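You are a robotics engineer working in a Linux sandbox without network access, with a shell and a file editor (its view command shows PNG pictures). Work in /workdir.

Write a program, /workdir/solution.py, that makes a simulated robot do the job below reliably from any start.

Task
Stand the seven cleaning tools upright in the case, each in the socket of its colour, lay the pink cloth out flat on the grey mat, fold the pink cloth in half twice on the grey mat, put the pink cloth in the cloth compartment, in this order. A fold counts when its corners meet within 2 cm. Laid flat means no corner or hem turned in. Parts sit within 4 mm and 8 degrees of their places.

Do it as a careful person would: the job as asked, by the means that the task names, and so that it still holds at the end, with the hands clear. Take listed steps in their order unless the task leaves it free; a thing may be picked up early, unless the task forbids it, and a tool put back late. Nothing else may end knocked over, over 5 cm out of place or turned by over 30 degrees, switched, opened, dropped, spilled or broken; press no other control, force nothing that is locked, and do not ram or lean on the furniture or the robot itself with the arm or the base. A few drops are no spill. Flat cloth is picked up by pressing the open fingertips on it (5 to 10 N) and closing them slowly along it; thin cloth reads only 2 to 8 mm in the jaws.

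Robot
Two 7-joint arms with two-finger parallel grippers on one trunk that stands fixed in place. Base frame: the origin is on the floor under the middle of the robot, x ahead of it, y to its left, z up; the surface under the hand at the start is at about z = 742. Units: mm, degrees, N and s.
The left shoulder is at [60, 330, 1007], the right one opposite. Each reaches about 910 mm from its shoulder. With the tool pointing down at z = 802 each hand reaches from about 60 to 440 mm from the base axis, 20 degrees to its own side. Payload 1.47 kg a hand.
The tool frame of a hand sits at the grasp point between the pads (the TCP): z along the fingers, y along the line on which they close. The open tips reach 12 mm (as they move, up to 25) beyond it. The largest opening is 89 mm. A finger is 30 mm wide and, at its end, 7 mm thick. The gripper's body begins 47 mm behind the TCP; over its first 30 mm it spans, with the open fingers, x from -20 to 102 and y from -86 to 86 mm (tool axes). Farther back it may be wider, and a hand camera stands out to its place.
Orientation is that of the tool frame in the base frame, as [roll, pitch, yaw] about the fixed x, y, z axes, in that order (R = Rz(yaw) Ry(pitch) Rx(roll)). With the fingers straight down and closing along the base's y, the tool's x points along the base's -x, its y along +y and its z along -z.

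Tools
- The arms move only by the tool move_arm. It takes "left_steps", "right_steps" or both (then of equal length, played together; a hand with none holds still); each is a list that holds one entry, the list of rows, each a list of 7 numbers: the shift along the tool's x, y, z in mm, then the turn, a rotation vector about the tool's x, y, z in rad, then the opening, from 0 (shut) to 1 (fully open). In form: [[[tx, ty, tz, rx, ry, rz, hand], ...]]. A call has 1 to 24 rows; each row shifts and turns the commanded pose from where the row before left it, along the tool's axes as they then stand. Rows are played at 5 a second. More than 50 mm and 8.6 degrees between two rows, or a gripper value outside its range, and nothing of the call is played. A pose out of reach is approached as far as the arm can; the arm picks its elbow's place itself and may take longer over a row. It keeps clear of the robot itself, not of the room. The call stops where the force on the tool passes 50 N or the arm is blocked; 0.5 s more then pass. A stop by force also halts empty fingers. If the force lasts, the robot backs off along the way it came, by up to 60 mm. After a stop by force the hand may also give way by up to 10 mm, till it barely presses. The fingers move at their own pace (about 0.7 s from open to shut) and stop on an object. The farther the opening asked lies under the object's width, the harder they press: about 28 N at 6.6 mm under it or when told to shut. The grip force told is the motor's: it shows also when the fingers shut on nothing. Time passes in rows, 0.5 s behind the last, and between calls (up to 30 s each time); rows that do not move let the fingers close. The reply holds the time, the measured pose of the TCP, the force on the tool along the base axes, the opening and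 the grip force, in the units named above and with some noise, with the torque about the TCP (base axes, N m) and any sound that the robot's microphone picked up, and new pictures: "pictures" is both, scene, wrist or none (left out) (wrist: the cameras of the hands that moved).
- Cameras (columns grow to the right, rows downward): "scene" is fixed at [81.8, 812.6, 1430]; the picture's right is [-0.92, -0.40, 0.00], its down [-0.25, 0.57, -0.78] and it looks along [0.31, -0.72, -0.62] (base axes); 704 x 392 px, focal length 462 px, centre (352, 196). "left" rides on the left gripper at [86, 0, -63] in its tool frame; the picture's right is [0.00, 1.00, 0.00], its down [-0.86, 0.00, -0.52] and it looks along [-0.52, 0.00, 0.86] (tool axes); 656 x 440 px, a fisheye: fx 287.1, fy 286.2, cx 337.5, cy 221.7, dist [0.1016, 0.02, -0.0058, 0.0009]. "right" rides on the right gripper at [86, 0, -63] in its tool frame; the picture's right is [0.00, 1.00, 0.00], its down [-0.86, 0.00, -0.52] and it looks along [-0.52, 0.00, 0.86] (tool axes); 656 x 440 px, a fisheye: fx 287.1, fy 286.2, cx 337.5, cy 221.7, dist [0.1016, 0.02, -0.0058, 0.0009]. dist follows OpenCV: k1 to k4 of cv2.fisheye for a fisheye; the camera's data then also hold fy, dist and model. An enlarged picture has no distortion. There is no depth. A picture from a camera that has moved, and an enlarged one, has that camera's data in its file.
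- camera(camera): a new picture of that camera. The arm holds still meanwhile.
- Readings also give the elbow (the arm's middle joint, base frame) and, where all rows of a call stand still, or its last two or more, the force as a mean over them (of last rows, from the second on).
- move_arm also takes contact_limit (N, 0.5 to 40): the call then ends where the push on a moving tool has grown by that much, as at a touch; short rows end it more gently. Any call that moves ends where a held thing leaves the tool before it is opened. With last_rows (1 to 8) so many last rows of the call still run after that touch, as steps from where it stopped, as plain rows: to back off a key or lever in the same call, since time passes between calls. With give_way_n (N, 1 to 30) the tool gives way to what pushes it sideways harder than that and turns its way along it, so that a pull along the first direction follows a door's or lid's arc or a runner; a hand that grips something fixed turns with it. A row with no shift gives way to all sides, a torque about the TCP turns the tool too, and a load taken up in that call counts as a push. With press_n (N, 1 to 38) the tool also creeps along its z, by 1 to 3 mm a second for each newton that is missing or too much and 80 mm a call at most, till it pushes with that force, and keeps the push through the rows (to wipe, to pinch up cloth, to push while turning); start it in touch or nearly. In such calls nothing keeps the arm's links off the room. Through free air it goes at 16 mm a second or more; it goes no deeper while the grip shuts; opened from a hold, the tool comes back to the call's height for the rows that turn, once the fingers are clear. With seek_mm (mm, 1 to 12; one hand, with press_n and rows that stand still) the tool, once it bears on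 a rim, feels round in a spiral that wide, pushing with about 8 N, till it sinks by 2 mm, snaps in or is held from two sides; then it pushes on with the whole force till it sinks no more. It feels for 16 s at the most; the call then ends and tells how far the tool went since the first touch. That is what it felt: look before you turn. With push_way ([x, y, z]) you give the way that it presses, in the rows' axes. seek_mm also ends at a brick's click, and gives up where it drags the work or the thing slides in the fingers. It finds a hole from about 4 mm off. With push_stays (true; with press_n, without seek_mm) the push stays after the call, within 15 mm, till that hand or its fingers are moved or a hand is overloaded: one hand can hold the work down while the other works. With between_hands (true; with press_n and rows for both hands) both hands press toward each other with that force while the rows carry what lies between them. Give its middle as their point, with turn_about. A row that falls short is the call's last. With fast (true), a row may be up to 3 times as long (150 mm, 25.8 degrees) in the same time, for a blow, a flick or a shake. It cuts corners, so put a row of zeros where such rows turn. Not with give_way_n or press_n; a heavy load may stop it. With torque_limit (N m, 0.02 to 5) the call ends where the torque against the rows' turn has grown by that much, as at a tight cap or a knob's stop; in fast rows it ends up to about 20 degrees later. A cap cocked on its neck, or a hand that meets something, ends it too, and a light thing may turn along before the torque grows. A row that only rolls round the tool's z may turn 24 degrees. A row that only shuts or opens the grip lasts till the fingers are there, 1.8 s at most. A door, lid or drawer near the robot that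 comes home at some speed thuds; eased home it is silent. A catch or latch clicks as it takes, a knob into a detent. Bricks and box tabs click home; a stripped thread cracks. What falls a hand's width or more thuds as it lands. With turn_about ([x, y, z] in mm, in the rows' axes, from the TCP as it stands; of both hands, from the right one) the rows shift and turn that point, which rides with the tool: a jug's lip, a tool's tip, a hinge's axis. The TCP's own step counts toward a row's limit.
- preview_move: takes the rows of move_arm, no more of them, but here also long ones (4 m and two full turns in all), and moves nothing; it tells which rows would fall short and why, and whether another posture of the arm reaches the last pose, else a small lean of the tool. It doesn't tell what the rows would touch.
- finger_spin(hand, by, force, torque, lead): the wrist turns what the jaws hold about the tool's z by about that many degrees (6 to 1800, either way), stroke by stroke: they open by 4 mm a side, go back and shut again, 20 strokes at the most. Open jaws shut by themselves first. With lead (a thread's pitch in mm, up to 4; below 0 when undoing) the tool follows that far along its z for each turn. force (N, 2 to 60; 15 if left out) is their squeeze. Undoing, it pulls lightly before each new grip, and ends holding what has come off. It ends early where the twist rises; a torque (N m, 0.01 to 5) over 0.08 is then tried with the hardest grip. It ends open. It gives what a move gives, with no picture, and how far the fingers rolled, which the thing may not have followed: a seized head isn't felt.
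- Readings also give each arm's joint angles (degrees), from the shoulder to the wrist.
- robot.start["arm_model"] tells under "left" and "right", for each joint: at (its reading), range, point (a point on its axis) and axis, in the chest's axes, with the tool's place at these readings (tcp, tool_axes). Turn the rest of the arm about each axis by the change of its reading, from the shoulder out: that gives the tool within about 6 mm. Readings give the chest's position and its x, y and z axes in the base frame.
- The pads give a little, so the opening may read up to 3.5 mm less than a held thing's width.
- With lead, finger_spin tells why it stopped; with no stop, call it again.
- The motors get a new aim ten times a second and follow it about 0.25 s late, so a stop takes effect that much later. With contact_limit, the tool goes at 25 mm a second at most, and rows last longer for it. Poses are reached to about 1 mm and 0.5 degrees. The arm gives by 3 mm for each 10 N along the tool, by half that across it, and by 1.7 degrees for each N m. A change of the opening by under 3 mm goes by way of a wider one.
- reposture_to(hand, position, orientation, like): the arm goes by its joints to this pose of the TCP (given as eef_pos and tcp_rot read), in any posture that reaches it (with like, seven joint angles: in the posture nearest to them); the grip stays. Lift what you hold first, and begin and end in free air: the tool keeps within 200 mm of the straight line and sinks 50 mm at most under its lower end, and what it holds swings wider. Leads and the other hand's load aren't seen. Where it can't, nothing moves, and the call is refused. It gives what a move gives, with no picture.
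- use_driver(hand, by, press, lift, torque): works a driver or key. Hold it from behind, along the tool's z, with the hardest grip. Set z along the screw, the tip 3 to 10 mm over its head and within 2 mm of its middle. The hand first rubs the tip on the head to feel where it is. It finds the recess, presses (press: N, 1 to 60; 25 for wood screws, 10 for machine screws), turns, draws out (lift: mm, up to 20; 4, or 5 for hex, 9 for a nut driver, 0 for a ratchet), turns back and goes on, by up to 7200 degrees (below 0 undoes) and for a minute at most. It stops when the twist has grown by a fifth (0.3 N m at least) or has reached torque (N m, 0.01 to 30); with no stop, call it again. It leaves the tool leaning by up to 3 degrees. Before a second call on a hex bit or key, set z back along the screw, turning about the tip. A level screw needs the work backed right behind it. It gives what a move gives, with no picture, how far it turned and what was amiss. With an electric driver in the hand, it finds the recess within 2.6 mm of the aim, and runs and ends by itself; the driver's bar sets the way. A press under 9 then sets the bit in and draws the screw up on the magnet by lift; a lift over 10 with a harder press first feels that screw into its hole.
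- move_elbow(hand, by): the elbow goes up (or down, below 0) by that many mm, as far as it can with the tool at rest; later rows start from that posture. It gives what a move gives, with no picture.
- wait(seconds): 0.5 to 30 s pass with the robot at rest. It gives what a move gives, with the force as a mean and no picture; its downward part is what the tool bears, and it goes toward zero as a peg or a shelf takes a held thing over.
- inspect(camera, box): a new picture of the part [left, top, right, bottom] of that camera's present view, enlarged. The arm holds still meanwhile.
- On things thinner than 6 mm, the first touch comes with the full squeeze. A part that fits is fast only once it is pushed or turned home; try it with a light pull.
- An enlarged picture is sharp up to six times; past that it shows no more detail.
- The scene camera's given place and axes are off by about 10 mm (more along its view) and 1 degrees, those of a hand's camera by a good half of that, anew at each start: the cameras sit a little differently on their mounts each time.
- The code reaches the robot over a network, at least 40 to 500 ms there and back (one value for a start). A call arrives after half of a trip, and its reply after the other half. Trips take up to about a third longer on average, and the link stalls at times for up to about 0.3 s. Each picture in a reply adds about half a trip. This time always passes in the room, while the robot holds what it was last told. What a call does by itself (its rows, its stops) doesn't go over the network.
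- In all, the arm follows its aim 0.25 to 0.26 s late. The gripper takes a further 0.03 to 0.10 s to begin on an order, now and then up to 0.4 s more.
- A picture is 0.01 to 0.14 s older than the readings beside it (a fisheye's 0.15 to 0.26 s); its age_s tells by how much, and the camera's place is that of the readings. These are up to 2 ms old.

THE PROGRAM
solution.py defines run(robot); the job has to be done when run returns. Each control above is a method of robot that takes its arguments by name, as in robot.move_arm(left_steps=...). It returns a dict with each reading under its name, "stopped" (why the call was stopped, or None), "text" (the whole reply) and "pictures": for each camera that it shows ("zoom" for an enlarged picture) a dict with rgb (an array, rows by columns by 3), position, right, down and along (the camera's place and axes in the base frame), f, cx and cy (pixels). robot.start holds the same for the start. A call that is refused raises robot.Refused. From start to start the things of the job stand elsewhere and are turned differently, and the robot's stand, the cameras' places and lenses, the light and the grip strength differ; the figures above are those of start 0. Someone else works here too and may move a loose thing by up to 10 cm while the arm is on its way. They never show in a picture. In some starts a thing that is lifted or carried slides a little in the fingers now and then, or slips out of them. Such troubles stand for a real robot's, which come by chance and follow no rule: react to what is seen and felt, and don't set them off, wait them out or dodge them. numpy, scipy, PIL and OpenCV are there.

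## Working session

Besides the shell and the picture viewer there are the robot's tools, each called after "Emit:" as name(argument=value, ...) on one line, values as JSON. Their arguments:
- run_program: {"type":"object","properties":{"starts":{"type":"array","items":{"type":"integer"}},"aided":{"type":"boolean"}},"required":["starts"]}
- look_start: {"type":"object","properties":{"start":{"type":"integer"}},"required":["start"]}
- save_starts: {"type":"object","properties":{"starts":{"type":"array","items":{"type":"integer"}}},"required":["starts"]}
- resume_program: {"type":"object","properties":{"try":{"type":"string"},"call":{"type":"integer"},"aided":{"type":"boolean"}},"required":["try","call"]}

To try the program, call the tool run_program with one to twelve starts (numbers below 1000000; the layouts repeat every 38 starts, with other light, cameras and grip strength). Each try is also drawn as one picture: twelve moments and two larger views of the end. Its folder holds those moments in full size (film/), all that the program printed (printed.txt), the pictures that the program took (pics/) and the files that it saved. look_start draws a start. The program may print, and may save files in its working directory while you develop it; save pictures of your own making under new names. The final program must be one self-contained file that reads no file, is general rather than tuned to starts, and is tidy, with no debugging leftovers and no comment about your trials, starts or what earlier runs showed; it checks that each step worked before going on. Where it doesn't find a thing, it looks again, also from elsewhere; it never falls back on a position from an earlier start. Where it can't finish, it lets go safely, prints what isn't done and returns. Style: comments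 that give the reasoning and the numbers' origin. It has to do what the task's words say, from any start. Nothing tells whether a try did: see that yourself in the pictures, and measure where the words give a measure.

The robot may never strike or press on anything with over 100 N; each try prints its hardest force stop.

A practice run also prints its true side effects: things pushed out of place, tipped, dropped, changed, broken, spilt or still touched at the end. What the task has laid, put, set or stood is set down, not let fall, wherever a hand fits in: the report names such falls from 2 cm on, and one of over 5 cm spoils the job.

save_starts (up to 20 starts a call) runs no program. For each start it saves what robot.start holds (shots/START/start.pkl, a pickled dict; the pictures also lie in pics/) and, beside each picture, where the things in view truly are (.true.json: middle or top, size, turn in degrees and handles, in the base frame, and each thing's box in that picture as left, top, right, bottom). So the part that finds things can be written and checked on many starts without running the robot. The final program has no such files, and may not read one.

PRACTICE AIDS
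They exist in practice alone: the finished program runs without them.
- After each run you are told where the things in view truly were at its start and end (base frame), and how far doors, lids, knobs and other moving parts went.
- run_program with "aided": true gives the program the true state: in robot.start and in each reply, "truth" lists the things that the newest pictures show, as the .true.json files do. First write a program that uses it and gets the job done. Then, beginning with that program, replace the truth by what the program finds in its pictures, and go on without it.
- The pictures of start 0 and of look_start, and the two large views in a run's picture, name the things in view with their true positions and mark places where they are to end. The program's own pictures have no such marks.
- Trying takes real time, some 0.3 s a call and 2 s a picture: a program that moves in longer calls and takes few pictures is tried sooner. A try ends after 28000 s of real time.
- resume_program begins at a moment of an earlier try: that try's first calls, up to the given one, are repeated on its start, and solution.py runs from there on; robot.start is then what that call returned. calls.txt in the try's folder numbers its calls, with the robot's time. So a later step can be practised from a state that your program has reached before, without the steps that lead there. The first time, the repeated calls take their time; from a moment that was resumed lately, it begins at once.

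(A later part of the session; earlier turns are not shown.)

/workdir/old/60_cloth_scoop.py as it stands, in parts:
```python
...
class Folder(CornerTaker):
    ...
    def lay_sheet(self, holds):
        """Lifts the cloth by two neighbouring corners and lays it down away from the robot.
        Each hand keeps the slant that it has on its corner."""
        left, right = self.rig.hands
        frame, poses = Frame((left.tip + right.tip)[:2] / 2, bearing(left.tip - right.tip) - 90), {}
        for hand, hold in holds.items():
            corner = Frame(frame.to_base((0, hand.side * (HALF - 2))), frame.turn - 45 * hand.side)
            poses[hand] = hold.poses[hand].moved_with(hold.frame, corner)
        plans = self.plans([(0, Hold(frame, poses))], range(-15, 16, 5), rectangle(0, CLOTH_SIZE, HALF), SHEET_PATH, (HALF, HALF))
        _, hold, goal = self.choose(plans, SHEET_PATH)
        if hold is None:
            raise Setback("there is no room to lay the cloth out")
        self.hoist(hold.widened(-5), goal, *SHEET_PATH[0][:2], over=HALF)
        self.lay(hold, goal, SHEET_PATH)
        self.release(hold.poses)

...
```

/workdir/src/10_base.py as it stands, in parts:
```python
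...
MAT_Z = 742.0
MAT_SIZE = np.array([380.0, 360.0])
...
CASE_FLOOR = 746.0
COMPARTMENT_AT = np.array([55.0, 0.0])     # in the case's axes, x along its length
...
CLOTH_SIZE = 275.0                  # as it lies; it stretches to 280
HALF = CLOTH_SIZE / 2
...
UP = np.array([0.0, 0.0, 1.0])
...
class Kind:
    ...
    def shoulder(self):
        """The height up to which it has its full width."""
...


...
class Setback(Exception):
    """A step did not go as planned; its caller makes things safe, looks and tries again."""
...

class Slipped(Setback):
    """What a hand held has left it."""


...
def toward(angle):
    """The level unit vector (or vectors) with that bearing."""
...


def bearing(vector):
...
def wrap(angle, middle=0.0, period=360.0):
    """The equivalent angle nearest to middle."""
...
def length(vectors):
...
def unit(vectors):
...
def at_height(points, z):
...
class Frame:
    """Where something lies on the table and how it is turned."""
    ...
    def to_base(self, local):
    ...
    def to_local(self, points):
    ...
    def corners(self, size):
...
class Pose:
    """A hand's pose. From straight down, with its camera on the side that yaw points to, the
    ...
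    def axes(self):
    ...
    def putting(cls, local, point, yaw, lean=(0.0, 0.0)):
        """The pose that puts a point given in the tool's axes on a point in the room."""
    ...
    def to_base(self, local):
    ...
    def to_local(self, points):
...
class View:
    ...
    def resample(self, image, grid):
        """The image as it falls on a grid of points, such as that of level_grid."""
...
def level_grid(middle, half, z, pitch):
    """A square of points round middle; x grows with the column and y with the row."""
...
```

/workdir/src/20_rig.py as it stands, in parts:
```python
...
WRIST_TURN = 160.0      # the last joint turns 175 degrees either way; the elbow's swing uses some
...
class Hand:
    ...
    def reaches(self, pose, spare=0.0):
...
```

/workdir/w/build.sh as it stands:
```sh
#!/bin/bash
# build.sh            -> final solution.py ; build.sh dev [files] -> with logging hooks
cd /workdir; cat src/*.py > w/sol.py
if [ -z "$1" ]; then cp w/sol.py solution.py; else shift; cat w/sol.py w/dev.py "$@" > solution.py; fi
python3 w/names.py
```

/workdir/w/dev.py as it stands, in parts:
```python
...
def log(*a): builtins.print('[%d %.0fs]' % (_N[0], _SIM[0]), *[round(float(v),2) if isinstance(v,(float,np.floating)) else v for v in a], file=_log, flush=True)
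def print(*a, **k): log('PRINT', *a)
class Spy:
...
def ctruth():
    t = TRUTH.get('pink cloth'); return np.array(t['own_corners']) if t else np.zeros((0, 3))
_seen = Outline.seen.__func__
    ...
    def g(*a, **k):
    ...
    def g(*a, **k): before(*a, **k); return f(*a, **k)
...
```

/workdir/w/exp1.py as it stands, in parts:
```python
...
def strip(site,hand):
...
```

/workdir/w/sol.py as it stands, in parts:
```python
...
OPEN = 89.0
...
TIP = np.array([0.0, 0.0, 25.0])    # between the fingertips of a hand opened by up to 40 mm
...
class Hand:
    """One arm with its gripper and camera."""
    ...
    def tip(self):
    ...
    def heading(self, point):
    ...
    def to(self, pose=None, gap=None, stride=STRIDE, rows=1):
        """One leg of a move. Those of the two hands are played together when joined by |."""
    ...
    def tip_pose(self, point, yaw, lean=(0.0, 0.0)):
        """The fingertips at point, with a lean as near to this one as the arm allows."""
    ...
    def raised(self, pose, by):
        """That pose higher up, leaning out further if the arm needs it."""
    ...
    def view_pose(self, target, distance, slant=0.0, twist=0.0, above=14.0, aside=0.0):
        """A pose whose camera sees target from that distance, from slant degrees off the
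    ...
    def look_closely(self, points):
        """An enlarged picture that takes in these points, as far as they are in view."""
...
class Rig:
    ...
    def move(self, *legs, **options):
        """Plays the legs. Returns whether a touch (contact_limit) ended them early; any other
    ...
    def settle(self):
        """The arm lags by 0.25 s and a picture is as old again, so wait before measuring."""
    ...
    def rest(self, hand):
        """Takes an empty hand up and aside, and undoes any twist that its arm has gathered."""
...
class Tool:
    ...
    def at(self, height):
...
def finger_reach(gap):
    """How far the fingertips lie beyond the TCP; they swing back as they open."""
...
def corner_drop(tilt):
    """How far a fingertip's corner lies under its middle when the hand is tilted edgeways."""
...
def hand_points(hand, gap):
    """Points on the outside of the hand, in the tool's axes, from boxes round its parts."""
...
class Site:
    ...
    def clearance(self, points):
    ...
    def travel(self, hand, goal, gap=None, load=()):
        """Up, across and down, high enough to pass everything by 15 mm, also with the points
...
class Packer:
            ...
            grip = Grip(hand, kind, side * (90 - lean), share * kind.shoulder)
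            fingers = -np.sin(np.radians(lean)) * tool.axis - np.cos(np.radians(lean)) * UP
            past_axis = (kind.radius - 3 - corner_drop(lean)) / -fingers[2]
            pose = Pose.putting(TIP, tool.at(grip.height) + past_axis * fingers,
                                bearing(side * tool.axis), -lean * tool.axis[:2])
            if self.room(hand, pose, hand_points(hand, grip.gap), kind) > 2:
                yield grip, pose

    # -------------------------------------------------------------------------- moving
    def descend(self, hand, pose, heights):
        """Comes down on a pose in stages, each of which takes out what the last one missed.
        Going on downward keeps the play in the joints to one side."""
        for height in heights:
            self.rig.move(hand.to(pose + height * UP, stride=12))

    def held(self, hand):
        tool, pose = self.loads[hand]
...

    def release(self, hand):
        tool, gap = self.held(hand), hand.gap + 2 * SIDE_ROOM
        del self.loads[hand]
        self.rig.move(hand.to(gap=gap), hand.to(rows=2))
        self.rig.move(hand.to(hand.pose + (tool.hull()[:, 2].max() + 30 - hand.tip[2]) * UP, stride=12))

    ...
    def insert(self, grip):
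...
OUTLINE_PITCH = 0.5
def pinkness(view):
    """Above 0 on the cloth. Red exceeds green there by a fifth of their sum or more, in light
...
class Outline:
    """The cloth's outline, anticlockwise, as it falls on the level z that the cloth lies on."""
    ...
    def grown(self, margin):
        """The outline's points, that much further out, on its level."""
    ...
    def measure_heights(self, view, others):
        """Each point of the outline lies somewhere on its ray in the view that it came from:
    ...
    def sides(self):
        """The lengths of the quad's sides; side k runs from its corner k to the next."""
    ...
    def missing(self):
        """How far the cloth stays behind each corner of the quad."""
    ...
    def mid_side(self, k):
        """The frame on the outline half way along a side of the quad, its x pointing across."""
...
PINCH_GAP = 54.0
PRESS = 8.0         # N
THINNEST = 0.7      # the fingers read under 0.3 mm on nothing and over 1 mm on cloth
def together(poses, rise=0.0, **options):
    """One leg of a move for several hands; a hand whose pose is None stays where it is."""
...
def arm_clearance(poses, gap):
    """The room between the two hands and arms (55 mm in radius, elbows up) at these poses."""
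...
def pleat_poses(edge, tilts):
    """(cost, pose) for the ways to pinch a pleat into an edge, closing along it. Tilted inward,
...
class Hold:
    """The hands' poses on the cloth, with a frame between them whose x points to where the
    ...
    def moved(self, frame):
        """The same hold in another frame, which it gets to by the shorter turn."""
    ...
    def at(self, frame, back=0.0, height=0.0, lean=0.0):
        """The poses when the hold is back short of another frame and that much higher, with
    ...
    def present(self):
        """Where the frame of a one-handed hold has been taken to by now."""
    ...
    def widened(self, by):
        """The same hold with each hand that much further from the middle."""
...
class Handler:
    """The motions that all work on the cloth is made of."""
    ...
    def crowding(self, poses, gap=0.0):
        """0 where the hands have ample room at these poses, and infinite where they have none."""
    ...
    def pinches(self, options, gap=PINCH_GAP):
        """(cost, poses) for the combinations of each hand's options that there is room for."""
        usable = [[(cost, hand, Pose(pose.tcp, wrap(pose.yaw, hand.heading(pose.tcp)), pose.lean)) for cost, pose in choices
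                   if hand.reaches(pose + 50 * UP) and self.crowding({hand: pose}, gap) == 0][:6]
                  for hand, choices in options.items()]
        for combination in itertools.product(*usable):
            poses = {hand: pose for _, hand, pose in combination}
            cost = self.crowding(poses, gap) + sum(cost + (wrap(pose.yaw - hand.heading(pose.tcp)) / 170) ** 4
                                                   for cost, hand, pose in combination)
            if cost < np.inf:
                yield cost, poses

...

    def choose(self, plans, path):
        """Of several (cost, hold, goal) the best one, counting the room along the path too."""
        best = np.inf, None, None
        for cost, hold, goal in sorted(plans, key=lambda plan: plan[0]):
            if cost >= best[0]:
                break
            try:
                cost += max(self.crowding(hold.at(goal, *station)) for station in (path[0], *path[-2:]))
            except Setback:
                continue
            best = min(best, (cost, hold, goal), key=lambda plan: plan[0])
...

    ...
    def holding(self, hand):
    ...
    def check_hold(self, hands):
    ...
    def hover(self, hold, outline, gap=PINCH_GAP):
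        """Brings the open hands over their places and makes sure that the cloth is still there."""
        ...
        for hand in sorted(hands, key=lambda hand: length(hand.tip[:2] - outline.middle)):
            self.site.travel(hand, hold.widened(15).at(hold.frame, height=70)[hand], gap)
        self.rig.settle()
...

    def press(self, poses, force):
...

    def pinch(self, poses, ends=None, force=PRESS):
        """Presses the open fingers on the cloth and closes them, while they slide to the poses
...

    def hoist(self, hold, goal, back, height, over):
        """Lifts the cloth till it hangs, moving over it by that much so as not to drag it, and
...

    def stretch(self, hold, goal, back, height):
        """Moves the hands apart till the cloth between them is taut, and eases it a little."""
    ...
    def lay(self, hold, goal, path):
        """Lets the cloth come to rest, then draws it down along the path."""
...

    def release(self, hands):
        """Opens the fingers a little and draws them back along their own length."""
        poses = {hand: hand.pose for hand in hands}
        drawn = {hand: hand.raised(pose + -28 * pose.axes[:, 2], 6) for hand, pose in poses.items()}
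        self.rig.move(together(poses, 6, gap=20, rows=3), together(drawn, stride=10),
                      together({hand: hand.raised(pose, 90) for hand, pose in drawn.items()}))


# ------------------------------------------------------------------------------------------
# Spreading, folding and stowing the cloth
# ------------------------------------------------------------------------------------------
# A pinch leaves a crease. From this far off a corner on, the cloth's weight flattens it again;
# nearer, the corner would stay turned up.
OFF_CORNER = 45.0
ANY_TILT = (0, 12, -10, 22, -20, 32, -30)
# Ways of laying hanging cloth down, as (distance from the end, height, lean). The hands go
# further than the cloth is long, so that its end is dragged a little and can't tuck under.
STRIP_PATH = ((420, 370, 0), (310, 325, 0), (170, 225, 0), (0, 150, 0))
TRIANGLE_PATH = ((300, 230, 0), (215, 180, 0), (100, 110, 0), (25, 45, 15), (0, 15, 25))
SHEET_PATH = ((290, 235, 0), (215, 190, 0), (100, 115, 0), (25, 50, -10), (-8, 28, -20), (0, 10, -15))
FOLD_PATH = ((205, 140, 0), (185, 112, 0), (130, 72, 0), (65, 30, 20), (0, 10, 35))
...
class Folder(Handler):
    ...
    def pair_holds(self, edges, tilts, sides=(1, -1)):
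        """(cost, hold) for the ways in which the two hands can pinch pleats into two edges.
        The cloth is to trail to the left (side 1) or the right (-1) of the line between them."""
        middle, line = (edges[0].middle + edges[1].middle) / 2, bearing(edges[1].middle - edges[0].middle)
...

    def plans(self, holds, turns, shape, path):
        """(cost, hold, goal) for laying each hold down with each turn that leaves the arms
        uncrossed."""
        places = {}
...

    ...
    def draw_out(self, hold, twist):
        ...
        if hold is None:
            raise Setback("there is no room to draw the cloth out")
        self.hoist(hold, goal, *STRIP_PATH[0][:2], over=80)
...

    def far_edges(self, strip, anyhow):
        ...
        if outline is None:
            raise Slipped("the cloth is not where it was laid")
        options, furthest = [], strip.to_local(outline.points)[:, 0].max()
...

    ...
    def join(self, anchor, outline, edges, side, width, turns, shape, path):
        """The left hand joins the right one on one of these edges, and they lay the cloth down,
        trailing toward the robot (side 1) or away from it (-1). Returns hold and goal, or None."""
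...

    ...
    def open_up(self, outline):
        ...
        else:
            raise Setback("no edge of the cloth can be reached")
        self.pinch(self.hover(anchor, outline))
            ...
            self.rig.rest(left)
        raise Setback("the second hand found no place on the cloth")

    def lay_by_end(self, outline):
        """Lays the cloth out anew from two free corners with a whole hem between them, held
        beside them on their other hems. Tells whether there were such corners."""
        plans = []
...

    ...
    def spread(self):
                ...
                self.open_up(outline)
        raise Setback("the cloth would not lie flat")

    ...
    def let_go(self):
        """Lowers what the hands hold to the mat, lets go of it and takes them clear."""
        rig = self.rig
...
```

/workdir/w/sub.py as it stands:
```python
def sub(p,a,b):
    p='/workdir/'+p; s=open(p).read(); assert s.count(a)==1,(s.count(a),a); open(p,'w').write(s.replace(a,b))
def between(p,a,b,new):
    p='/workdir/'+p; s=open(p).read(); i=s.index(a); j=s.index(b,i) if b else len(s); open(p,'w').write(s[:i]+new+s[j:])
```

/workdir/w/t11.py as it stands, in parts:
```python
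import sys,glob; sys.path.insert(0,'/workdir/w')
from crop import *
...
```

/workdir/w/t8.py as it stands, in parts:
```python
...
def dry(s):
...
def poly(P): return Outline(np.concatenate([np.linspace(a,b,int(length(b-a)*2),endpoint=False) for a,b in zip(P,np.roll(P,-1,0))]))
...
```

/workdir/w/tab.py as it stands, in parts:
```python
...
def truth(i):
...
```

```bash
cd /workdir; cp -r src old/src_2230; python3 - <<'E'
import sys; sys.path.insert(0,'w')
from sub import *
sub('src/55_handling.py','''            cost = self.crowding(poses, gap) + sum(cost + (wrap(pose.yaw - hand.heading(pose.tcp)) / 170) ** 4
                                                   for cost, hand, pose in combination)
''','''            cost = sum(cost + (wrap(pose.yaw - hand.heading(pose.tcp)) / 170) ** 4 for cost, hand, pose in combination)
            cost += self.crowding(poses, gap)
            if len(poses) > 1 and arm_clearance({hand: pose + (0 if self.holding(hand) else HOVER) * UP
                                                 for hand, pose in poses.items()}, gap) < 5:
                continue
''')
sub('src/55_handling.py',"PRESS = 8.0 ","HOVER = 55.0\nPRESS = 8.0 ")
sub('src/55_handling.py',"hold.widened(15).at(hold.frame, height=70)[hand]","hold.widened(15).at(hold.frame, height=HOVER + 15)[hand]")
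between('src/55_handling.py','    def pinch(self','    def hoist','''    def gather(self, hands, force=PRESS, slide=np.zeros(3)):
        """Closes the pressing fingers slowly, while the hand slides so far, and lifts a little."""
        rig = self.rig
        rig.move(together({hand: hand.pose + slide for hand in hands}, gap=0, rows=10),
                 together(dict.fromkeys(hands), rows=2), press_n=force)
        closed = {hand: hand.pose for hand in hands}
        rig.move(together(closed, 10, stride=5), together(closed, 30, stride=15))
        self.check_hold(hands)

    def pinch(self, poses):
        self.press(poses, PRESS)
        self.gather(poses)

''')
between('src/55_handling.py','    def release(self',None,'''    def release(self, hands):
        """Opens the fingers a little and rises. Leaning fingers first draw out sideways, or the
        lower one would lift the cloth again."""
        poses, drawn = {hand: hand.pose + 6 * UP for hand in hands}, {}
        for hand, pose in poses.items():
            across = unit(at_height(pose.axes[:, 1], 0))
            drawn[hand] = hand.raised(pose + -75 * (pose.axes[:, 2] @ across) * across, 4)
        self.rig.move(together(poses, gap=20, rows=3), together(drawn, stride=10))
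        self.rig.move(together({hand: hand.raised(pose, 80) for hand, pose in drawn.items()}, stride=25))

    def unpinch(self, hold, goal, draw):
        """Undoes pinches by opening the fingers while they press and draw the cloth on so far."""
        rig, gap = self.rig, PINCH_GAP - 4
        rig.move(together(hold.at(goal, 0, 5), stride=6))
        rig.move(together(dict.fromkeys(hold.poses), rows=5), press_n=5)
        ends = {hand: hand.pose + at_height(-draw * toward(goal.turn), 0) for hand in hold.poses}
        rig.move(together(Hold(goal, ends).widened(2).poses, gap=gap, rows=10), press_n=5)
        ends = {hand: hand.pose for hand in hold.poses}
        rig.move(together(ends, 20, stride=10), together({hand: hand.raised(pose, 95) for hand, pose in ends.items()}))
''')
E
cat > src/60_cloth.py <<'E'
# ------------------------------------------------------------------------------------------
# Spreading the cloth
# ------------------------------------------------------------------------------------------
# A pinch leaves a crease. From this far off a corner on, the cloth's weight flattens it again;
# nearer, the corner would stay turned up.
OFF_CORNER = 46.0
ANY_TILT = (0, 12, -10, 22, -20, 32, -30)
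# Ways of laying hanging cloth down, as (distance from the end, height, lean). The hands go
# further than the cloth is long, so that its end is dragged a little and can't tuck under.
STRIP_PATH = ((420, 370, 0), (310, 325, 0), (170, 225, 0), (0, 150, 0))
TRIANGLE_PATH = ((300, 230, 0), (215, 180, 0), (100, 110, 0), (25, 45, 15), (0, 15, 25))
SHEET_PATH = ((290, 235, 0), (215, 190, 0), (100, 115, 0), (25, 50, -10), (-8, 28, -20), (0, 10, -15))


def rectangle(near, far, half):
    return np.array([(near, -half), (far, -half), (far, half), (near, half)], float)


# Where the cloth ends up, from the line between the hands.
TRIANGLE = np.array([(0, -150), (0, 150), (200, 0)])
SHEET = rectangle(-90, CLOTH_SIZE - 90, HALF)
SHEET_TURNS = np.arange(-15, 16, 5)     # more would not fit on the mat


class Spreader(Handler):
    """Gets the cloth from any heap to lying flat on the mat.

    One hand takes it beside a free corner and draws it out into a strip, whose far end is the
    opposite corner. Laid down by these two, it forms a triangle with a third corner at the apex.
    Held beside two neighbouring corners, it hangs open and is laid out."""

    def __init__(self, site):
        super().__init__(site)
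        self.known_corners = []     # where the last step has left corners of the cloth

    def overview(self, hand):
        """A view from over the mat, and the cloth's rough outline in it."""
        rig, mat = self.rig, self.site.mat
        if not self.holding(rig.other(hand)):
            rig.rest(rig.other(hand))
        with suppress(FellShort):
            rig.move(hand.to(hand.view_pose(at_height(mat.middle, MAT_Z), 420, above=18), OPEN))
        rig.settle()
        return Outline.seen(hand.look(), mat.middle, 450)

    def look(self, hand=None, heights=False):
        """The outline of the cloth on the mat; its heights take three more views."""
        rig, hand = self.rig, hand or self.rig.right
        outline = self.overview(hand)
        if outline is None or np.any(np.abs(self.site.mat.to_local(outline.middle)) > MAT_SIZE / 2):
            raise Astray("the cloth is not on the mat")
        view = hand.look_closely(outline.grown(12))
        outline = Outline.seen(view, outline.middle, 240) or outline
        if heights:
            others = []
            for slant, aside in ((28, 0), (-12, 26), (-12, -26)):
                rig.move(hand.to(hand.view_pose(at_height(outline.middle, MAT_Z), 380, slant, above=18, aside=aside)))
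                rig.settle()
                others.append(hand.look_closely(outline.grown(20)))
            outline.measure_heights(view, others)
        return outline

    def likelihood(self, corner):
        return corner.promise + any(length(corner.at - known) < 45 for known in self.known_corners) / 2

    def pair_holds(self, edges, tilts, sides=(1, -1)):
        """(cost, hold) for the ways in which the two hands can pinch pleats into two edges.
        The cloth is to trail to the left (side 1) or the right (-1) of the line between them."""
        middle, line = (edges[0].middle + edges[1].middle) / 2, bearing(edges[1].middle - edges[0].middle)
        ahead = np.mean([hand.heading(middle) for hand in self.rig.hands])
        hands = self.rig.hands[::-1] if wrap(line - ahead) > 0 else self.rig.hands
        for cost, poses in self.pinches({hand: pleat_poses(edge, tilts) for hand, edge in zip(hands, edges)}):
            for side in sides:
                yield cost, Hold(Frame(middle, line + 90 * side), poses)

    def plans(self, holds, turns, shape, path, sequel=lambda goal: 0):
        """(cost, hold, goal) for laying each hold down with each turn that leaves the arms
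        uncrossed. sequel gives what the next step will cost from there."""
        places = {}
        for (cost, hold), turn in itertools.product(holds, turns):
            tips = {hand: hold.frame.to_local(pose.to_base(TIP)) for hand, pose in hold.poses.items()}
            if tips[self.rig.left][1] * np.cos(np.radians(turn)) <= 0:
                continue
            if turn not in places:
                strain, goal = self.place(turn, shape, {hand: [tip, tip + (0.85 * path[0][0], 0)] for hand, tip in tips.items()})
                places[turn] = strain + sequel(goal), goal.middle
            strain, middle = places[turn]
            yield cost + strain, hold, Frame(middle, wrap(turn, hold.frame.turn))

    def first_hold(self, outline):
        """The best one-handed hold beside a free corner, and whether that corner lies back along
        the outline (way 1) or ahead (-1). Failing that, a hold away from any corner."""
        edges, options = [], []
        for corner, way in itertools.product(outline.corners[:5], (1, -1)):
            edge, doubt = outline.edge(corner.along + way * OFF_CORNER)
            short = max(OFF_CORNER - corner.runs[int(way < 0)], 0)
            edges.append((doubt - 2 * self.likelihood(corner) + short / 30, edge, way))
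        for along in np.arange(0, len(outline.points) * OUTLINE_PITCH, 30):
            edges.append((*outline.edge(along)[::-1], 1))
        for doubt, edge, way in sorted(edges, key=lambda entry: entry[0]):
            if len(options) < 12 and all(length(corner.at - edge.middle) > OFF_CORNER - 8
                                         for corner in outline.corners if corner.promise > 0.4):
                options += [(doubt + cost / 20 + way * hand.side / 10 + hand.side / 10, Hold(edge, poses), way)
                            for hand in self.rig.hands for cost, poses in self.pinches({hand: pleat_poses(edge, ANY_TILT)})]
        if not options:
            raise Astray("no edge of the cloth can be reached")
        return min(options, key=lambda option: option[0])[1:]

    def draw_out(self, hold, twist):
        """Lifts the cloth by one hand and drags its lower end into the other one's reach."""
        (hand,), plans = hold.poses, []
        hold = Hold(Frame(hold.present.middle, hold.present.turn + twist), hold.moved(hold.present).poses)
        for turn in range(50, 151, 10):
            cost, goal = self.place(-hand.side * turn, [(80, 0), (200, -60), (200, 60), (370, 0)],
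                                    {hand: [(0, 0), (360, 0)], self.rig.other(hand): [(200, -50), (200, 50)]})
            plans.append((cost + abs(turn - 100) / 100, hold, goal))
        hold, goal = self.choose(plans, STRIP_PATH, "draw the cloth out")
        self.hoist(hold, goal, *STRIP_PATH[0][:2], over=80)
        self.lay(hold, goal, STRIP_PATH)
        return goal

    def far_edges(self, hand, strip, anyhow):
        """Looks at the free end of a strip for places beside the corner there."""
        end = strip.to_base((220, 0))
        with suppress(FellShort):
            self.rig.move(hand.to(hand.view_pose(at_height(end, MAT_Z), 300, 10), OPEN))
        self.rig.settle()
        outline = Outline.seen(hand.look_closely(at_height(strip.to_base(rectangle(60, 340, 130)), MAT_Z)), end, 200)
        if outline is None:
            raise Slipped("the cloth is not where it was laid")
        options, furthest = [], strip.to_local(outline.points)[:, 0].max()
        for corner, way in itertools.product(outline.corners, (1, -1)):
            edge, doubt = outline.edge(corner.along + way * OFF_CORNER)
            if strip.to_local(corner.at)[0] > furthest - 15 and (anyhow or corner.promise > 0.4 and doubt < 0.7):
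                options.append((doubt - corner.promise, edge))
        log('far', [(round(c.promise, 2), strip.to_local(c.at), c.runs) for c in outline.corners if strip.to_local(c.at)[0] > furthest - 30], [round(o[0], 2) for o in options[:4]])
        return outline, [edge for _, edge in sorted(options, key=lambda option: option[0])]

    def apex_edges(self, hand):
        """Looks for the free corner at the end of the hem that begins by the other hand, and for
        the place beside it on its other hem."""
        outline, edges = self.look(hand), []
        for corner in outline.corners:
            offset = self.rig.other(hand).tip[:2] - corner.at
            facing = corner.sides @ unit(offset)
            edge, doubt = outline.edge(corner.along + (1, -1)[np.argmin(facing)] * OFF_CORNER)
            if corner.promise > 0.2: log('apex', corner.promise, length(offset), facing, doubt)
            if corner.promise > 0.3 and 215 < length(offset) < 280 and facing.max() > 0.9 and doubt < 0.7:
                edges.append(edge)
        return outline, edges

    def join(self, anchor, outline, edges, side, width, turns, shape, path, sequel=lambda goal: 0):
        """The free hand joins the anchoring one on one of these edges, and they lay the cloth
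        down, trailing to the left (side 1) or right (-1) of the line from the anchor to the
        other hand. Returns hold and goal, or None if there is no way to."""
        first, = anchor.poses
        second = self.rig.other(first)
        for edge in edges:
            line = bearing(edge.middle - first.tip[:2])
            frame = Frame((edge.middle + first.tip[:2]) / 2, line + 90 * side)
            options = self.pinches({first: [(0, first.pose)], second: pleat_poses(edge, ANY_TILT)})
            for _, poses in sorted(options, key=lambda option: option[0]):
                # Each hand will stand upright and turn its pleat to run toward the other.
                twists = {first: line - anchor.present.turn, second: line + 180 - edge.turn}
                slack = Hold(frame, {hand: Pose.putting(TIP, at_height(pose.to_base(TIP), MAT_Z), pose.yaw + wrap(twists[hand]))
                                     for hand, pose in poses.items()})
                plans = self.plans([(0, slack.widened((width - slack.width) / 2))],
                                   turns + 90 * (side - first.side), shape, path, sequel)
                try:
                    hold, goal = self.choose(plans, path, "lay the cloth down")
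                except NoRoom:
                    continue
                self.pinch(self.hover(Hold(frame, poses), outline))
                return self.lay_taut(hold, goal, path), goal
        return None

    def lay_taut(self, hold, goal, path):
        back, height = path[1][0], path[0][1]
        slack = hold.widened((length(self.rig.left.tip - self.rig.right.tip) - hold.width) / 2 - 6)
        self.hoist(slack, goal, back, height, over=HALF / 2)
        hold = self.stretch(hold, goal, back, height)
        self.lay(hold, goal, path)
        return hold

    def open_up(self, outline):
        """From a heap by way of strip and triangle to the open sheet."""
        anchor, way = self.first_hold(outline)
        first, = anchor.poses
        second = self.rig.other(first)

        def apex_cost(goal):
            """Will the second arm get past the first one to the apex?"""
            tips = {first: (0, 150 * way), second: (160, -20 * way)}
            poses = {hand: Pose.putting(TIP, at_height(goal.to_base(tip), MAT_Z + HOVER * (hand is second)),
                                        hand.heading(goal.middle)) for hand, tip in tips.items()}
            return (max(40 - arm_clearance(poses, 0), 0) / 10
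                    + max(length((poses[second].tcp - second.shoulder)[:2]) - 660, 0) / 15)

        log('anchor', first.name, way, anchor.frame.middle)
        self.pinch(self.hover(anchor, outline))
        self.known_corners = []
        for attempt, twist in enumerate((0, 60, -60)):
            seen = self.far_edges(second, self.draw_out(anchor, twist), attempt == 2)
            if self.join(anchor, *seen, way, 300, way * np.arange(-40, 21, 10), TRIANGLE, TRIANGLE_PATH, apex_cost):
                self.known_corners = [second.tip[:2]]
                self.release([second])
                laid = self.join(anchor, *self.apex_edges(second), -way, 245, SHEET_TURNS, SHEET, SHEET_PATH)
                return self.unpinch(*laid, draw=45) if laid else self.release([first])
            self.rig.rest(second)
        raise Setback("the second hand found no place on the cloth")

    def lay_by_end(self, outline):
        """Lays the cloth out anew from two free corners with a whole hem between them, held
        beside them on their other hems. Tells whether there were such corners."""
        options = []
        for corner, way, size, other in outline.hems():
            if other and way > 0 and abs(size - CLOTH_SIZE) < 22:
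                edges, doubts = zip(outline.edge(corner.along - OFF_CORNER), outline.edge(other.along + OFF_CORNER))
                plans = self.plans(self.pair_holds(edges, ANY_TILT, (1,)), np.r_[SHEET_TURNS, SHEET_TURNS + 180], SHEET, SHEET_PATH)
                log('end', corner.at, size, doubts, corner.promise, other.promise)
                if max(doubts) < 1:
                    with suppress(NoRoom):
                        options.append((sum(doubts) - self.likelihood(corner) - self.likelihood(other),
                                        *self.choose(plans, SHEET_PATH, "lay the cloth out")))
        if options:
            _, hold, goal = min(options, key=lambda option: option[0])
            self.pinch(self.hover(hold, outline))
            self.known_corners = []
            self.unpinch(self.lay_taut(hold, goal, SHEET_PATH), goal, draw=45)
        return bool(options)

    def on_mat(self, outline):
        return np.all(np.abs(self.site.mat.to_local(outline.points)) < MAT_SIZE / 2)

    def is_flat(self, outline):
        """A hem turned in takes 20 mm off two sides, and a corner turned in leaves 15 missing."""
        log('flat?', outline.share, outline.sides, outline.missing, outline.heights.max(), self.on_mat(outline))
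        return (outline.share > 0.95 and np.all(np.abs(outline.sides - CLOTH_SIZE) < 14) and outline.missing.max() < 9
                and self.on_mat(outline))

    def spread(self):
        """Works on the cloth until it lies flat on the mat."""
        for _ in range(6):
            if self.is_flat(self.look()):
                return
            outline = self.look(heights=True)
            if not self.lay_by_end(outline):
                self.open_up(outline)
        raise Setback("the cloth would not lie flat")

    def let_go(self):
        """Lowers what the hands hold to the mat, lets go of it and takes them clear."""
        rig = self.rig
        hands = [hand for hand in rig.hands if self.holding(hand)]
        for hand in rig.hands:
            if hand not in hands:
                rig.move(hand.to(gap=max(hand.asked_gap, 20)))
                rig.rest(hand)
        if hands:
            middle = np.mean([hand.tip for hand in hands], axis=0)
            shift = at_height(self.site.mat.middle - middle[:2], 0) * (middle[2] > MAT_Z + 100)
            rig.move(*(together({hand: hand.tip_pose(at_height(hand.tip + shift, z), hand.pose.yaw, hand.pose.lean)
                                 for hand in hands}, stride=20) for z in (middle[2], MAT_Z + 25)))
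            self.release(hands)
        for hand in hands:
            rig.rest(hand)


E
cat > src/65_fold.py <<'E'
# ------------------------------------------------------------------------------------------
# Folding the cloth and putting it away
# ------------------------------------------------------------------------------------------
FOLD_PATH = ((205, 140, 0), (185, 112, 0), (130, 72, 0), (65, 30, 20), (0, 10, 35))
PACKET_PATH = ((175, 160, 0), (165, 135, 0), (130, 105, 0), (80, 65, 0), (25, 25, 0), (0, 10, 0))
PLEAT = 15.0        # how far the fold lies behind the fingertips that lay it down
OBLONG = rectangle(-PLEAT, HALF - PLEAT, HALF)
PACKET = rectangle(-PLEAT, HALF - PLEAT, HALF / 2)
INWARD_TILT = (12, 20, 28)      # hands that work so close together have to lean apart
MARGIN = 11.0       # of the lower layer, bared for the second fold
PACKET_GAP, PACKET_BITE = 62.0, 48.0


class Folder(Spreader):
    """Each fold is made by lifting the cloth at the middles of two opposite sides, so that its
    halves hang side by side, and drawing it down again. That creases it along the fold only."""

    def __init__(self, site):
        super().__init__(site)
        self.trail = None       # the bearing from the last fold to the free edges

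    def spine(self, outline):
        """Which side of the outline the last fold is."""
        return max(range(4), key=lambda k: np.cos(np.radians(outline.mid_side(k).turn - self.trail)))

    def cloth_near(self, hand, frame):
        """The points, in that frame, at which the hand's camera sees cloth on the mat."""
        view, grid = hand.look(), level_grid(frame.middle, 180, MAT_Z + 2, 1.0)
        return frame.to_local(grid[view.resample(pinkness(view), grid) > 0])

    def pleats_even(self, hold):
        """Whether as much cloth lies on one side of each pleat as on the other."""
        self.rig.settle()
        excess = []
        for hand in hold.poses:
            inward = wrap(hold.frame.turn + 90, bearing(hold.frame.middle - hand.tip[:2]), 180)
            across, along = self.cloth_near(hand, Frame(hand.tip[:2], inward)).T
            along = along[(across > 5) & (across < 55)]
            excess.append(along.max() + along.min() if len(along) else np.inf)
        log('even?', np.round(excess))
        return np.abs(excess).max() < 15

    def drape(self, hold, goal):
        self.hoist(hold, goal, *FOLD_PATH[0][:2], over=0)
        self.lay(hold, goal, FOLD_PATH)
        self.release(hold.poses)
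        self.trail = goal.turn

    def fold_once(self, outline):
        """The folded cloth is laid down turned, such that the arms can get at its long sides."""
        def next_cost(goal):
            edges = Frame(goal.to_base((-PLEAT, 0)), goal.turn), Frame(goal.to_base((HALF - PLEAT, 0)), goal.turn + 180)
            return 2 * min((cost for cost, _ in self.pair_holds(edges, INWARD_TILT)), default=np.inf)

        holds = [option for k in (0, 1) for option in self.pair_holds((outline.mid_side(k), outline.mid_side(k + 2)), ANY_TILT)]
        turns = [turn + quarter for turn in range(20, 71, 10) for quarter in range(0, 360, 90)]
        hold, goal = self.choose(self.plans(holds, turns, OBLONG, FOLD_PATH, next_cost), FOLD_PATH, "fold the cloth")
        log('fold1', hold.frame.turn, goal.turn, [length(p.lean) for p in hold.poses.values()])
        self.pinch(self.hover(hold, outline))
        if not self.pleats_even(hold):
            return self.unpinch(hold, hold.frame, draw=0)
        self.drape(hold, goal)
        self.known_corners = goal.to_base(OBLONG[1:3])

    def edge_under(self, hand, side):
        """How far inward of that side the cloth's edge now is, where the fingers will stand."""
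        self.rig.settle()
        grid = at_height(side.to_base(level_grid(np.zeros(2), 35, 0, 0.5)[..., :2]), MAT_Z + 2)
        view = hand.look_closely(grid[::20, ::20])
        return 35 - 0.5 * np.median((view.resample(pinkness(view), grid) > 0).sum(axis=1))

    def fold_again(self, outline):
        spine, hems = (outline.mid_side(self.spine(outline) + k) for k in (0, 2))
        plans = self.plans(self.pair_holds((Frame(spine.to_base((4, 0)), spine.turn), Frame(hems.to_base((-5, 0)), hems.turn)), INWARD_TILT),
                           range(0, 360, 15), PACKET, FOLD_PATH,
                           lambda goal: min((cost for cost, _ in self.packet_holds(Frame(goal.to_base((-PLEAT, 0)), goal.turn))), default=np.inf))
        hold, goal = self.choose(plans, FOLD_PATH, "fold the cloth again")
        log('fold2', hold.frame.turn, goal.turn, [length(p.lean) for p in hold.poses.values()])
        poses = self.hover(hold, outline)
        # Fingers take only the layer that they touch. So the hand at the fold draws the upper
        # layer back, till the edge stops following, and the other stands on the bared lower one.
        at_hems, at_spine = sorted(poses, key=lambda hand: length(poses[hand].tcp[:2] - hems.middle))
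        inward = at_height(toward(hems.turn), 0)
        poses[at_spine] += -MARGIN / 2 * inward
        self.press({at_spine: poses[at_spine]}, 5)
        edge, way = self.edge_under(at_hems, hems), MARGIN
        for _ in range(3):
            self.rig.move(at_spine.to(at_spine.pose + way * inward, stride=3), at_spine.to(), press_n=5)
            poses[at_spine] += way * inward
            way = self.edge_under(at_hems, hems) - edge
            log('bare', edge, way)
            edge += way
            if way < 3:
                break
        poses[at_hems] += edge * inward
        hold = Hold(hold.frame, poses)
        self.press({at_hems: poses[at_hems]}, PRESS)
        self.gather(poses)
        if not self.pleats_even(hold):
            return self.unpinch(hold, hold.frame, draw=0)
        self.drape(hold, goal)
        self.known_corners = [goal.to_base((HALF - PLEAT, hold.frame.to_local(hems.middle)[1]))]

    def packet_holds(self, spine):
        """(cost, hold) for the left hand across the last fold, one finger beside the cloth: that
        is the one edge by which all four layers come along."""
        place = at_height(spine.to_base((PACKET_BITE - PACKET_GAP / 2, 0)), MAT_Z)
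        options = [(abs(tilt) / 5, Pose.putting(finger_reach(PACKET_GAP) * UP, place + corner_drop(tilt) * UP,
                                                spine.turn + 90 * side, tilt * toward(spine.turn + 90)))
                   for tilt in (0, 10, -10, 20, -20) for side in (1, -1)]
        frame = Frame(place[:2], spine.turn)
        return [(cost, Hold(frame, poses)) for cost, poses in self.pinches({self.rig.left: options}, PACKET_GAP)]

    def stow(self, outline):
        """Draws the packet into the compartment over a wall that has no tools behind it."""
        site, hand = self.site, self.rig.left
        spine = outline.mid_side(self.spine(outline))
        middle = site.case.to_base(COMPARTMENT_AT)
        goals = [Frame(middle - 50 * toward(turn), turn) for turn in site.case.turn + np.array([-90, 0, 90])]
        plans = [(cost + length(goal.middle - hand.shoulder[:2]) / 200 + length(goal.to_base((120, 0)) - hand.shoulder[:2]) / 200, hold, goal)
                 for cost, hold in self.packet_holds(spine) for goal in goals]
        hold, goal = self.choose(plans, PACKET_PATH, "put the cloth away")
        log('stow', hold.frame.turn, goal.turn, [length(p.lean) for p in hold.poses.values()])
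        self.press(self.hover(hold, outline, PACKET_GAP), 10)
        # The finger on the cloth stays where it is, so that it doesn't shift the top layer.
        self.gather([hand], 10, at_height((PACKET_GAP / 2 - 4) * toward(spine.turn), 0))
        hold = hold.moved(hold.present)
        self.rig.move(together(hold.at(hold.frame, 25, 80), stride=20), together(hold.at(hold.frame, 60, 150), stride=20))
        load = level_grid(hand.tip, 80, hand.tip[2] - 125, 20)
        site.travel(hand, hold.at(goal, *PACKET_PATH[0])[hand], load=load)
        self.check_hold([hand])
        self.lay(hold, goal, PACKET_PATH)
        self.release([hand])

    def look_in_case(self):
        site, hand = self.site, self.rig.left
        middle = at_height(site.case.to_base(COMPARTMENT_AT), CASE_FLOOR)
        self.rig.move(hand.to(hand.view_pose(middle, 330, above=18), OPEN))
        self.rig.settle()
        return Outline.seen(hand.look_closely(level_grid(middle, 130, CASE_FLOOR, 130)), middle, 160, CASE_FLOOR + 5)


E
python3 - <<'E'
import sys; sys.path.insert(0,'/workdir/w')
from sub import *
between('src/55_handling.py','    def choose(self','    # -------------------------------------------------------------------------- moving','''    def choose(self, plans, path, purpose):
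        """Hold and goal of the best (cost, hold, goal), counting the room along the path too."""
        least, best = np.inf, None
        for cost, hold, goal in sorted(plans, key=lambda plan: plan[0]):
            if cost >= least:
                break
            with suppress(Setback):
                cost += max(self.crowding(hold.at(goal, *station)) for station in (path[0], *path[-2:]))
                if cost < least:
                    least, best = cost, (hold, goal)
        if best is None:
            raise NoRoom(f"there is no room to {purpose}")
        return best

''')
sub('src/10_base.py','''class Slipped(Setback):''','''class NoRoom(Setback):
    """No way to do a step has both room and reach; nothing has moved yet."""


class Astray(Setback):
    """The cloth has to be brought back to the middle of the mat."""


class Slipped(Setback):''')
E
cat > w/t9.py <<'E'
from t8 import *
import sol
def go(s,anchor=None):
    site=dry(s); f=Folder(site); M=site.mat.to_base; out=[]; rig=site.rig
    sol.log=lambda *a: out.append(' '.join('%.0f'%v if isinstance(v,float) else str(np.round(v).astype(int)) if isinstance(v,(list,np.ndarray)) else str(v) for v in a)) if a[0][:4] in ('fold','stow','anch') else None
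    sol.Outline.still_in=lambda *a: True; sol.Hand.look=sol.Hand.look_closely=lambda *a: None
    f.pleats_even=lambda *a: True; f.edge_under=lambda *a: 2.
    G=[]; lay=f.lay
    def lay2(h,g,p): G.append(g); out.append('@%s/%d'%(np.round(g.middle-site.mat.middle).astype(int),wrap(g.turn))); lay(h,g,p); out.append(str([int(length(x.pose.lean)) for x in h.poses]))
    f.lay=lay2
    def seen(*a): out.append('clr%d'%arm_clearance({h:h.pose for h in rig.hands},89)); return poly(G[-1].to_base([(60,-70),(150,-80),(230,0),(150,80),(60,70)]))
    sol.Outline.seen=seen
    def look(hand,**k):
        A=G[-1].to_local(rig.other(hand).tip); m=np.array([1,np.sign(A[1])]); A=A*m+(20,15); B=A+250*toward(-45); P=np.array([B,A,B+200*toward(-135)])*m
        out.append('clr%d'%arm_clearance({h:h.pose for h in rig.hands},89)); return poly(G[-1].to_base(P[::int(m[1])]))
    f.look=look
    t=time.time(); T=truth(s)['pink cloth']; c=np.array(T['own_corners'][3][:2]); b=bearing(np.array(T['centre'][:2])-c)
    def step(fn):
        try: fn()
        except Setback as e: out.append('SETBACK %s'%e); f.let_go()
        rig.rest(rig.left); out.append('|')
    step(lambda:f.open_up(poly(np.array([c,c+75*toward(b-45)]+[c+105*toward(b)+75*toward(b+a) for a in range(-110,111,10)]+[c+75*toward(b+45)]))))
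    if len(G)<3: out.append('FEW'); G.append(Frame(M((40,0)),180))
    step(lambda:f.lay_by_end(poly(G[-1].to_base([(185,-135),(185,135),(-10,135),(-60,0),(-10,-135)]))) or out.append('NOEND'))
    step(lambda:f.fold_once(poly(G[-1].to_base(SHEET))))
    step(lambda:f.fold_again(poly(G[-1].to_base(OBLONG))))
    step(lambda:f.stow(poly(G[-1].to_base(PACKET))))
    print(s,site.mat.middle,' '.join(out).replace('  ',' ').replace('[ ','['),'sim %d cpu %d'%(rig.robot.n,time.time()-t))
for s in map(int,sys.argv[1:]): go(s)
E
w/build.sh; cd w; (python3 t9.py 7 4 16 > /tmp/a &  python3 t9.py 0 11 1; wait; cat /tmp/a)
```

```text
UNDEFINED {'log'}
0 [ 410. -155.] anchor right 1 [415 -146] @[105 -185]/120 [0] clr164 SETBACK there is no room to draw the cloth out | FEW @[-45  0]/0 [14, 24] | fold1 0 60 [0 0] @[-25 -45]/60 [33, 34] | fold2 150 165 [12 12] @[80 10]/165 [31, 37] | stow 165 -88 [0] @[183 386]/-88 [0] | sim 207 cpu 4
11 [610.  45.] anchor right 1 [593 138] @[75 -190]/120 [0] clr162 @[65 0]/170 [18, 10] clr76 | FEW @[-85 -10]/0 [14, 14] | fold1 180 120 [0 0] @[15 -25]/120 [34, 22] | fold2 210 180 [12 20] @[35 -10]/-180 [34, 27] | stow 180 -186 [0] @[185 323]/174 [6] | sim 232 cpu 4
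1 [ 560. -105.] anchor right 1 [546 -45] @[80 -175]/120 [0] clr165 @[65 0]/170 [25, 11] clr72 @[-70  0]/5 [14, 14] | @[45 0]/-180 [14, 14] | fold1 180 240 [0 12] @[25 45]/-120 [23, 37] | fold2 -210 -180 [12 20] @[45 5]/-180 [30, 38] | stow 180 -107 [0] @[162 381]/-107 [0] | sim 260 cpu 4
7 [ 560. -155.] anchor right 1 [607 -22] @[35 -175]/120 [0] clr162 @[65 0]/-180 [25, 15] clr80 @[-70  0]/5 [14, 14] | @[50 0]/-180 [14, 14] | fold1 180 230 [0 0] @[35 40]/-130 [23, 34] | fold2 -220 -180 [12 20] @[20 25]/179 [31, 40] | stow 180 -184 [0] @[104 341]/176 [0] | sim 264 cpu 4
4 [610. -55.] anchor right 1 [670 78] @[65 -175]/120 [19] clr92 @[65 0]/-170 [10, 18] clr74 @[-85 10]/0 [14, 14] | @[45 0]/-180 [14, 14] | fold1 180 240 [0 0] @[15 25]/-120 [23, 34] | fold2 -210 -180 [12 20] @[30 15]/-180 [28, 34] | stow 180 -46 [0] @[113 431]/-46 [0] | sim 266 cpu 5
16 [ 660. -255.] anchor right 1 [644 -234] @[-45 -185]/110 [0] clr111 @[-20 35]/140 [25, 26] clr84 @[-65 -5]/10 [14, 11] | NOEND | fold1 190 150 [0 12] @[0 -15]/150 [34, 33] | fold2 60 45 [28 28] @[-115  20]/45 [44, 44] | stow 45 191 [10] @[88 428]/-169 [9] | sim 232 cpu 3
```

```bash
cd /workdir/w; cat > t10.py <<'E'
import sys; args=sys.argv[1:]; sys.argv=sys.argv[:1]
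from t9 import *
def why(self,poses,gap=0):
    o=[]
    for hand,pose in poses.items():
        if not hand.reaches(pose): o.append(hand.name[0]+'reach')
        if abs(wrap(pose.yaw-hand.heading(pose.tcp)))>WRIST_TURN-14: o.append(hand.name[0]+'wrist')
        if self.site.clearance((pose+6*UP).to_base(hand_points(hand,gap)))<5: o.append(hand.name[0]+'room')
    if len(poses)>1 and arm_clearance(poses,gap)<=15: o.append('arms%d'%arm_clearance(poses,gap))
    return '+'.join(o) or 'ok'
ch=Handler.choose
def choose(self,plans,path,purpose):
    plans=list(plans)
    try: return ch(self,plans,path,purpose)
    except NoRoom:
        print('NOROOM',purpose,len(plans))
        for c,h,g in sorted(plans,key=lambda p:p[0])[:5]:
            o=[]
            for st in (path[0],*path[-2:]):
                try: o.append(why(self,h.at(g,*st)))
                except Setback as e: o.append(str(e)[4:26])
            print('   %.1f turn %d'%(c,g.turn),[int(p.yaw) for p in h.moved(g).poses.values()],o)
        raise
Handler.choose=choose
pi=Handler.pinches
def pinches(self,options,*a):
    options={h:list(o) for h,o in options.items()}; r=list(pi(self,options,*a))
    if not r and len(options)>1 and sys._getframe(1).f_code.co_name=='join': print('NOPINCH',[(h.name,o[0][1].tcp.round()) for h,o in options.items()],[why(self,dict(zip(options,[p for _,p in c])),54) for c in itertools.product(*options.values())])
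    return r
Handler.pinches=pinches
for s in map(int,args): go(s)
E
python3 t10.py 0 11 | cut -c1-400
```

```text
NOROOM lay the cloth down 7
   2.1 turn 140 [-129, -130] ["right wrist can't turn", 'rwrist', 'ok']
   3.5 turn 190 [-79, -80] ['ok', 'ok', 'rroom']
   3.9 turn 180 [-89, -90] ['ok', 'ok', 'rroom+lroom']
   4.0 turn 200 [-69, -70] ['ok', 'ok', 'rroom']
   6.5 turn 150 [-119, -120] ["right wrist can't turn", 'ok', 'lroom']
NOROOM lay the cloth down 7
   2.1 turn 140 [-129, 50] ["right wrist can't turn", 'rwrist', 'ok']
   3.5 turn 190 [-79, 100] ["left wrist can't turn ", 'ok', 'rroom']
   3.9 turn 180 [-89, 90] ['lwrist', 'ok', 'rroom+lroom']
   4.0 turn 200 [-69, 110] ["left wrist can't turn ", 'lwrist', 'rroom+lwrist']
   6.5 turn 150 [-119, 60] ["right wrist can't turn", 'ok', 'lroom']
NOROOM lay the cloth down 7
   2.5 turn 140 [-129, -130] ["right wrist can't turn", 'rwrist', 'ok']
   3.1 turn 190 [-79, -80] ['ok', 'ok', 'rroom']
   3.7 turn 180 [-89, -90] ['ok', 'ok', 'rroom+lroom']
   3.8 turn 200 [-69, -70] ['ok', 'ok', 'rroom']
   7.1 turn 150 [-119, -120] ["right wrist can't turn", 'ok', 'lroom']
NOROOM lay the cloth down 7
   2.5 turn 140 [-129, 49] ["right wrist can't turn", 'rwrist', 'ok']
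   3.1 turn 190 [-79, 99] ["left wrist can't turn ", 'ok', 'rroom']
   3.7 turn 180 [-89, 89] ['lwrist', 'ok', 'rroom+lroom']
   3.8 turn 200 [-69, 109] ["left wrist can't turn ", 'lwrist', 'rroom+lwrist']
   7.1 turn 150 [-119, 59] ["right wrist can't turn", 'ok', 'lroom']
NOROOM lay the cloth down 7
   2.0 turn 140 [-129, -129] ["right wrist can't turn", 'rwrist', 'ok']
   3.6 turn 190 [-79, -79] ['ok', 'ok', 'rroom']
   4.0 turn 180 [-89, -89] ['ok', 'ok', 'rroom+lroom']
   4.2 turn 200 [-69, -69] ['ok', 'ok', 'rroom']
   6.2 turn 150 [-119, -119] ["right wrist can't turn", 'ok', 'lroom']
NOROOM lay the cloth down 7
   2.0 turn 140 [-129, 50] ["right wrist can't turn", 'rwrist', 'ok']
   3.6 turn 190 [-79, 100] ["left wrist can't turn ", 'ok', 'rroom']
   4.0 turn 180 [-89, 90] ['lwrist', 'ok', 'rroom+lroom']
   4.2 turn 200 [-69, 110] ["left wrist can't turn ", 'lwrist', 'rroom+lwrist']
   6.2 turn 150 [-119, 60] ["right wrist can't turn", 'ok', 'lroom']
NOROOM lay the cloth down 7
   2.0 turn 140 [-129, -130] ["right wrist can't turn", 'rwrist', 'ok']
   3.9 turn 190 [-79, -80] ['ok', 'ok', 'rroom+lroom']
   4.4 turn 200 [-69, -70] ['ok', 'ok', 'rroom']
   4.5 turn 180 [-89, -90] ['ok', 'ok', 'rroom+lroom']
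   6.6 turn 150 [-119, -120] ["right wrist can't turn", 'ok', 'lroom']
NOROOM lay the cloth down 7
   2.0 turn 140 [-129, -310] ["right wrist can't turn", "left wrist can't turn ", "left wrist can't turn "]
   3.9 turn 190 [-79, -260] ["left wrist can't turn ", "left wrist can't turn ", "left wrist can't turn "]
   4.4 turn 200 [-69, -250] ["left wrist can't turn ", "left wrist can't turn ", "left wrist can't turn "]
   4.5 turn 180 [-89, -270] ["left wrist can't turn ", "left wrist can't turn ", "left wrist can't turn "]
   6.6 turn 150 [-119, -300] ["right wrist can't turn", "left wrist can't turn ", "left wrist can't turn "]
NOROOM lay the cloth down 7
   2.3 turn 140 [-129, -130] ["right wrist can't turn", 'rwrist', 'ok']
   4.0 turn 190 [-79, -80] ['ok', 'ok', 'rroom+lroom']
   4.4 turn 200 [-69, -70] ['ok', 'ok', 'rroom']
   4.8 turn 180 [-89, -90] ['ok', 'ok', 'rroom+lroom']
   7.3 turn 150 [-119, -120] ["right wrist can't turn", 'ok', 'lroom']
NOROOM lay the cloth down 7
   2.3 turn 140 [-129, -310] ["right wrist can't turn", "left wrist can't turn ", "left wrist can't turn "]
   4.0 turn 190 [-79, -260] ["left wrist can't turn ", "left wrist can't turn ", "left wrist can't turn "]
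   4.4 turn 200 [-69, -250] ["left wrist can't turn ", "left wrist can't turn ", "left wrist can't turn "]
   4.8 turn 180 [-89, -270] ["left wrist can't turn ", "left wrist can't turn ", "left wrist can't turn "]
   7.3 turn 150 [-119, -300] ["right wrist can't turn", "left wrist can't turn ", "left wrist can't turn "]
NOROOM lay the cloth down 7
   2.0 turn 140 [-129, -130] ["right wrist can't turn", 'rwrist', 'ok']
   3.8 turn 190 [-79, -80] ['ok', 'ok', 'rroom']
   4.3 turn 180 [-89, -90] ['ok', 'ok', 'rroom+lroom']
   4.4 turn 200 [-69, -70] ['ok', 'ok', 'rroom']
   6.3 turn 150 [-119, -120] ["right wrist can't turn", 'ok', 'lroom']
NOROOM draw the cloth out 11
   0.2 turn 120 [-119] ["right hand can't reach", 'ok', 'ok']
   0.3 turn 130 [-109] ["right hand can't reach", 'ok', 'ok']
   0.4 turn 110 [-129] ["right hand can't reach", 'rwrist', 'ok']
   0.4 turn 140 [-99] ['rwrist', 'ok', 'ok']
   0.5 turn 150 [-89] ['rwrist', 'ok', 'ok']
0 [ 410. -155.] anchor right 1 [415 -146] @[105 -185]/120 [0] clr164 SETBACK there is no room to draw the cloth out | FEW @[-45  0]/0 [14, 24] | fold1 0 60 [0 0] @[-25 -45]/60 [33, 34] | fold2 150 165 [12 12] @[80 10]/165 [31, 37] | stow 165 -88 [0] @[183 386]/-88 [0] | sim 207 cpu 5
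NOPINCH [('right', array([662., -76., 781.])), ('left', array([534., 139., 764.]))] ['ok', 'lwrist', 'ok', 'lwrist', 'ok', 'lwrist', 'ok', 'lwrist', 'ok', 'lwrist', 'lreach', 'lreach+lwrist', 'ok', 'lwrist']
11 [610.  45.] anchor right 1 [593 138] @[75 -190]/120 [0] clr162 @[65 0]/170 [18, 10] clr76 | FEW @[-85 -10]/0 [14, 14] | fold1 180 120 [0 0] @[15 -25]/120 [34, 22] | fold2 210 180 [12 20] @[35 -10]/-180 [34, 27] | stow 180 -186 [0] @[185 323]/174 [6] | sim 232 cpu 5
```

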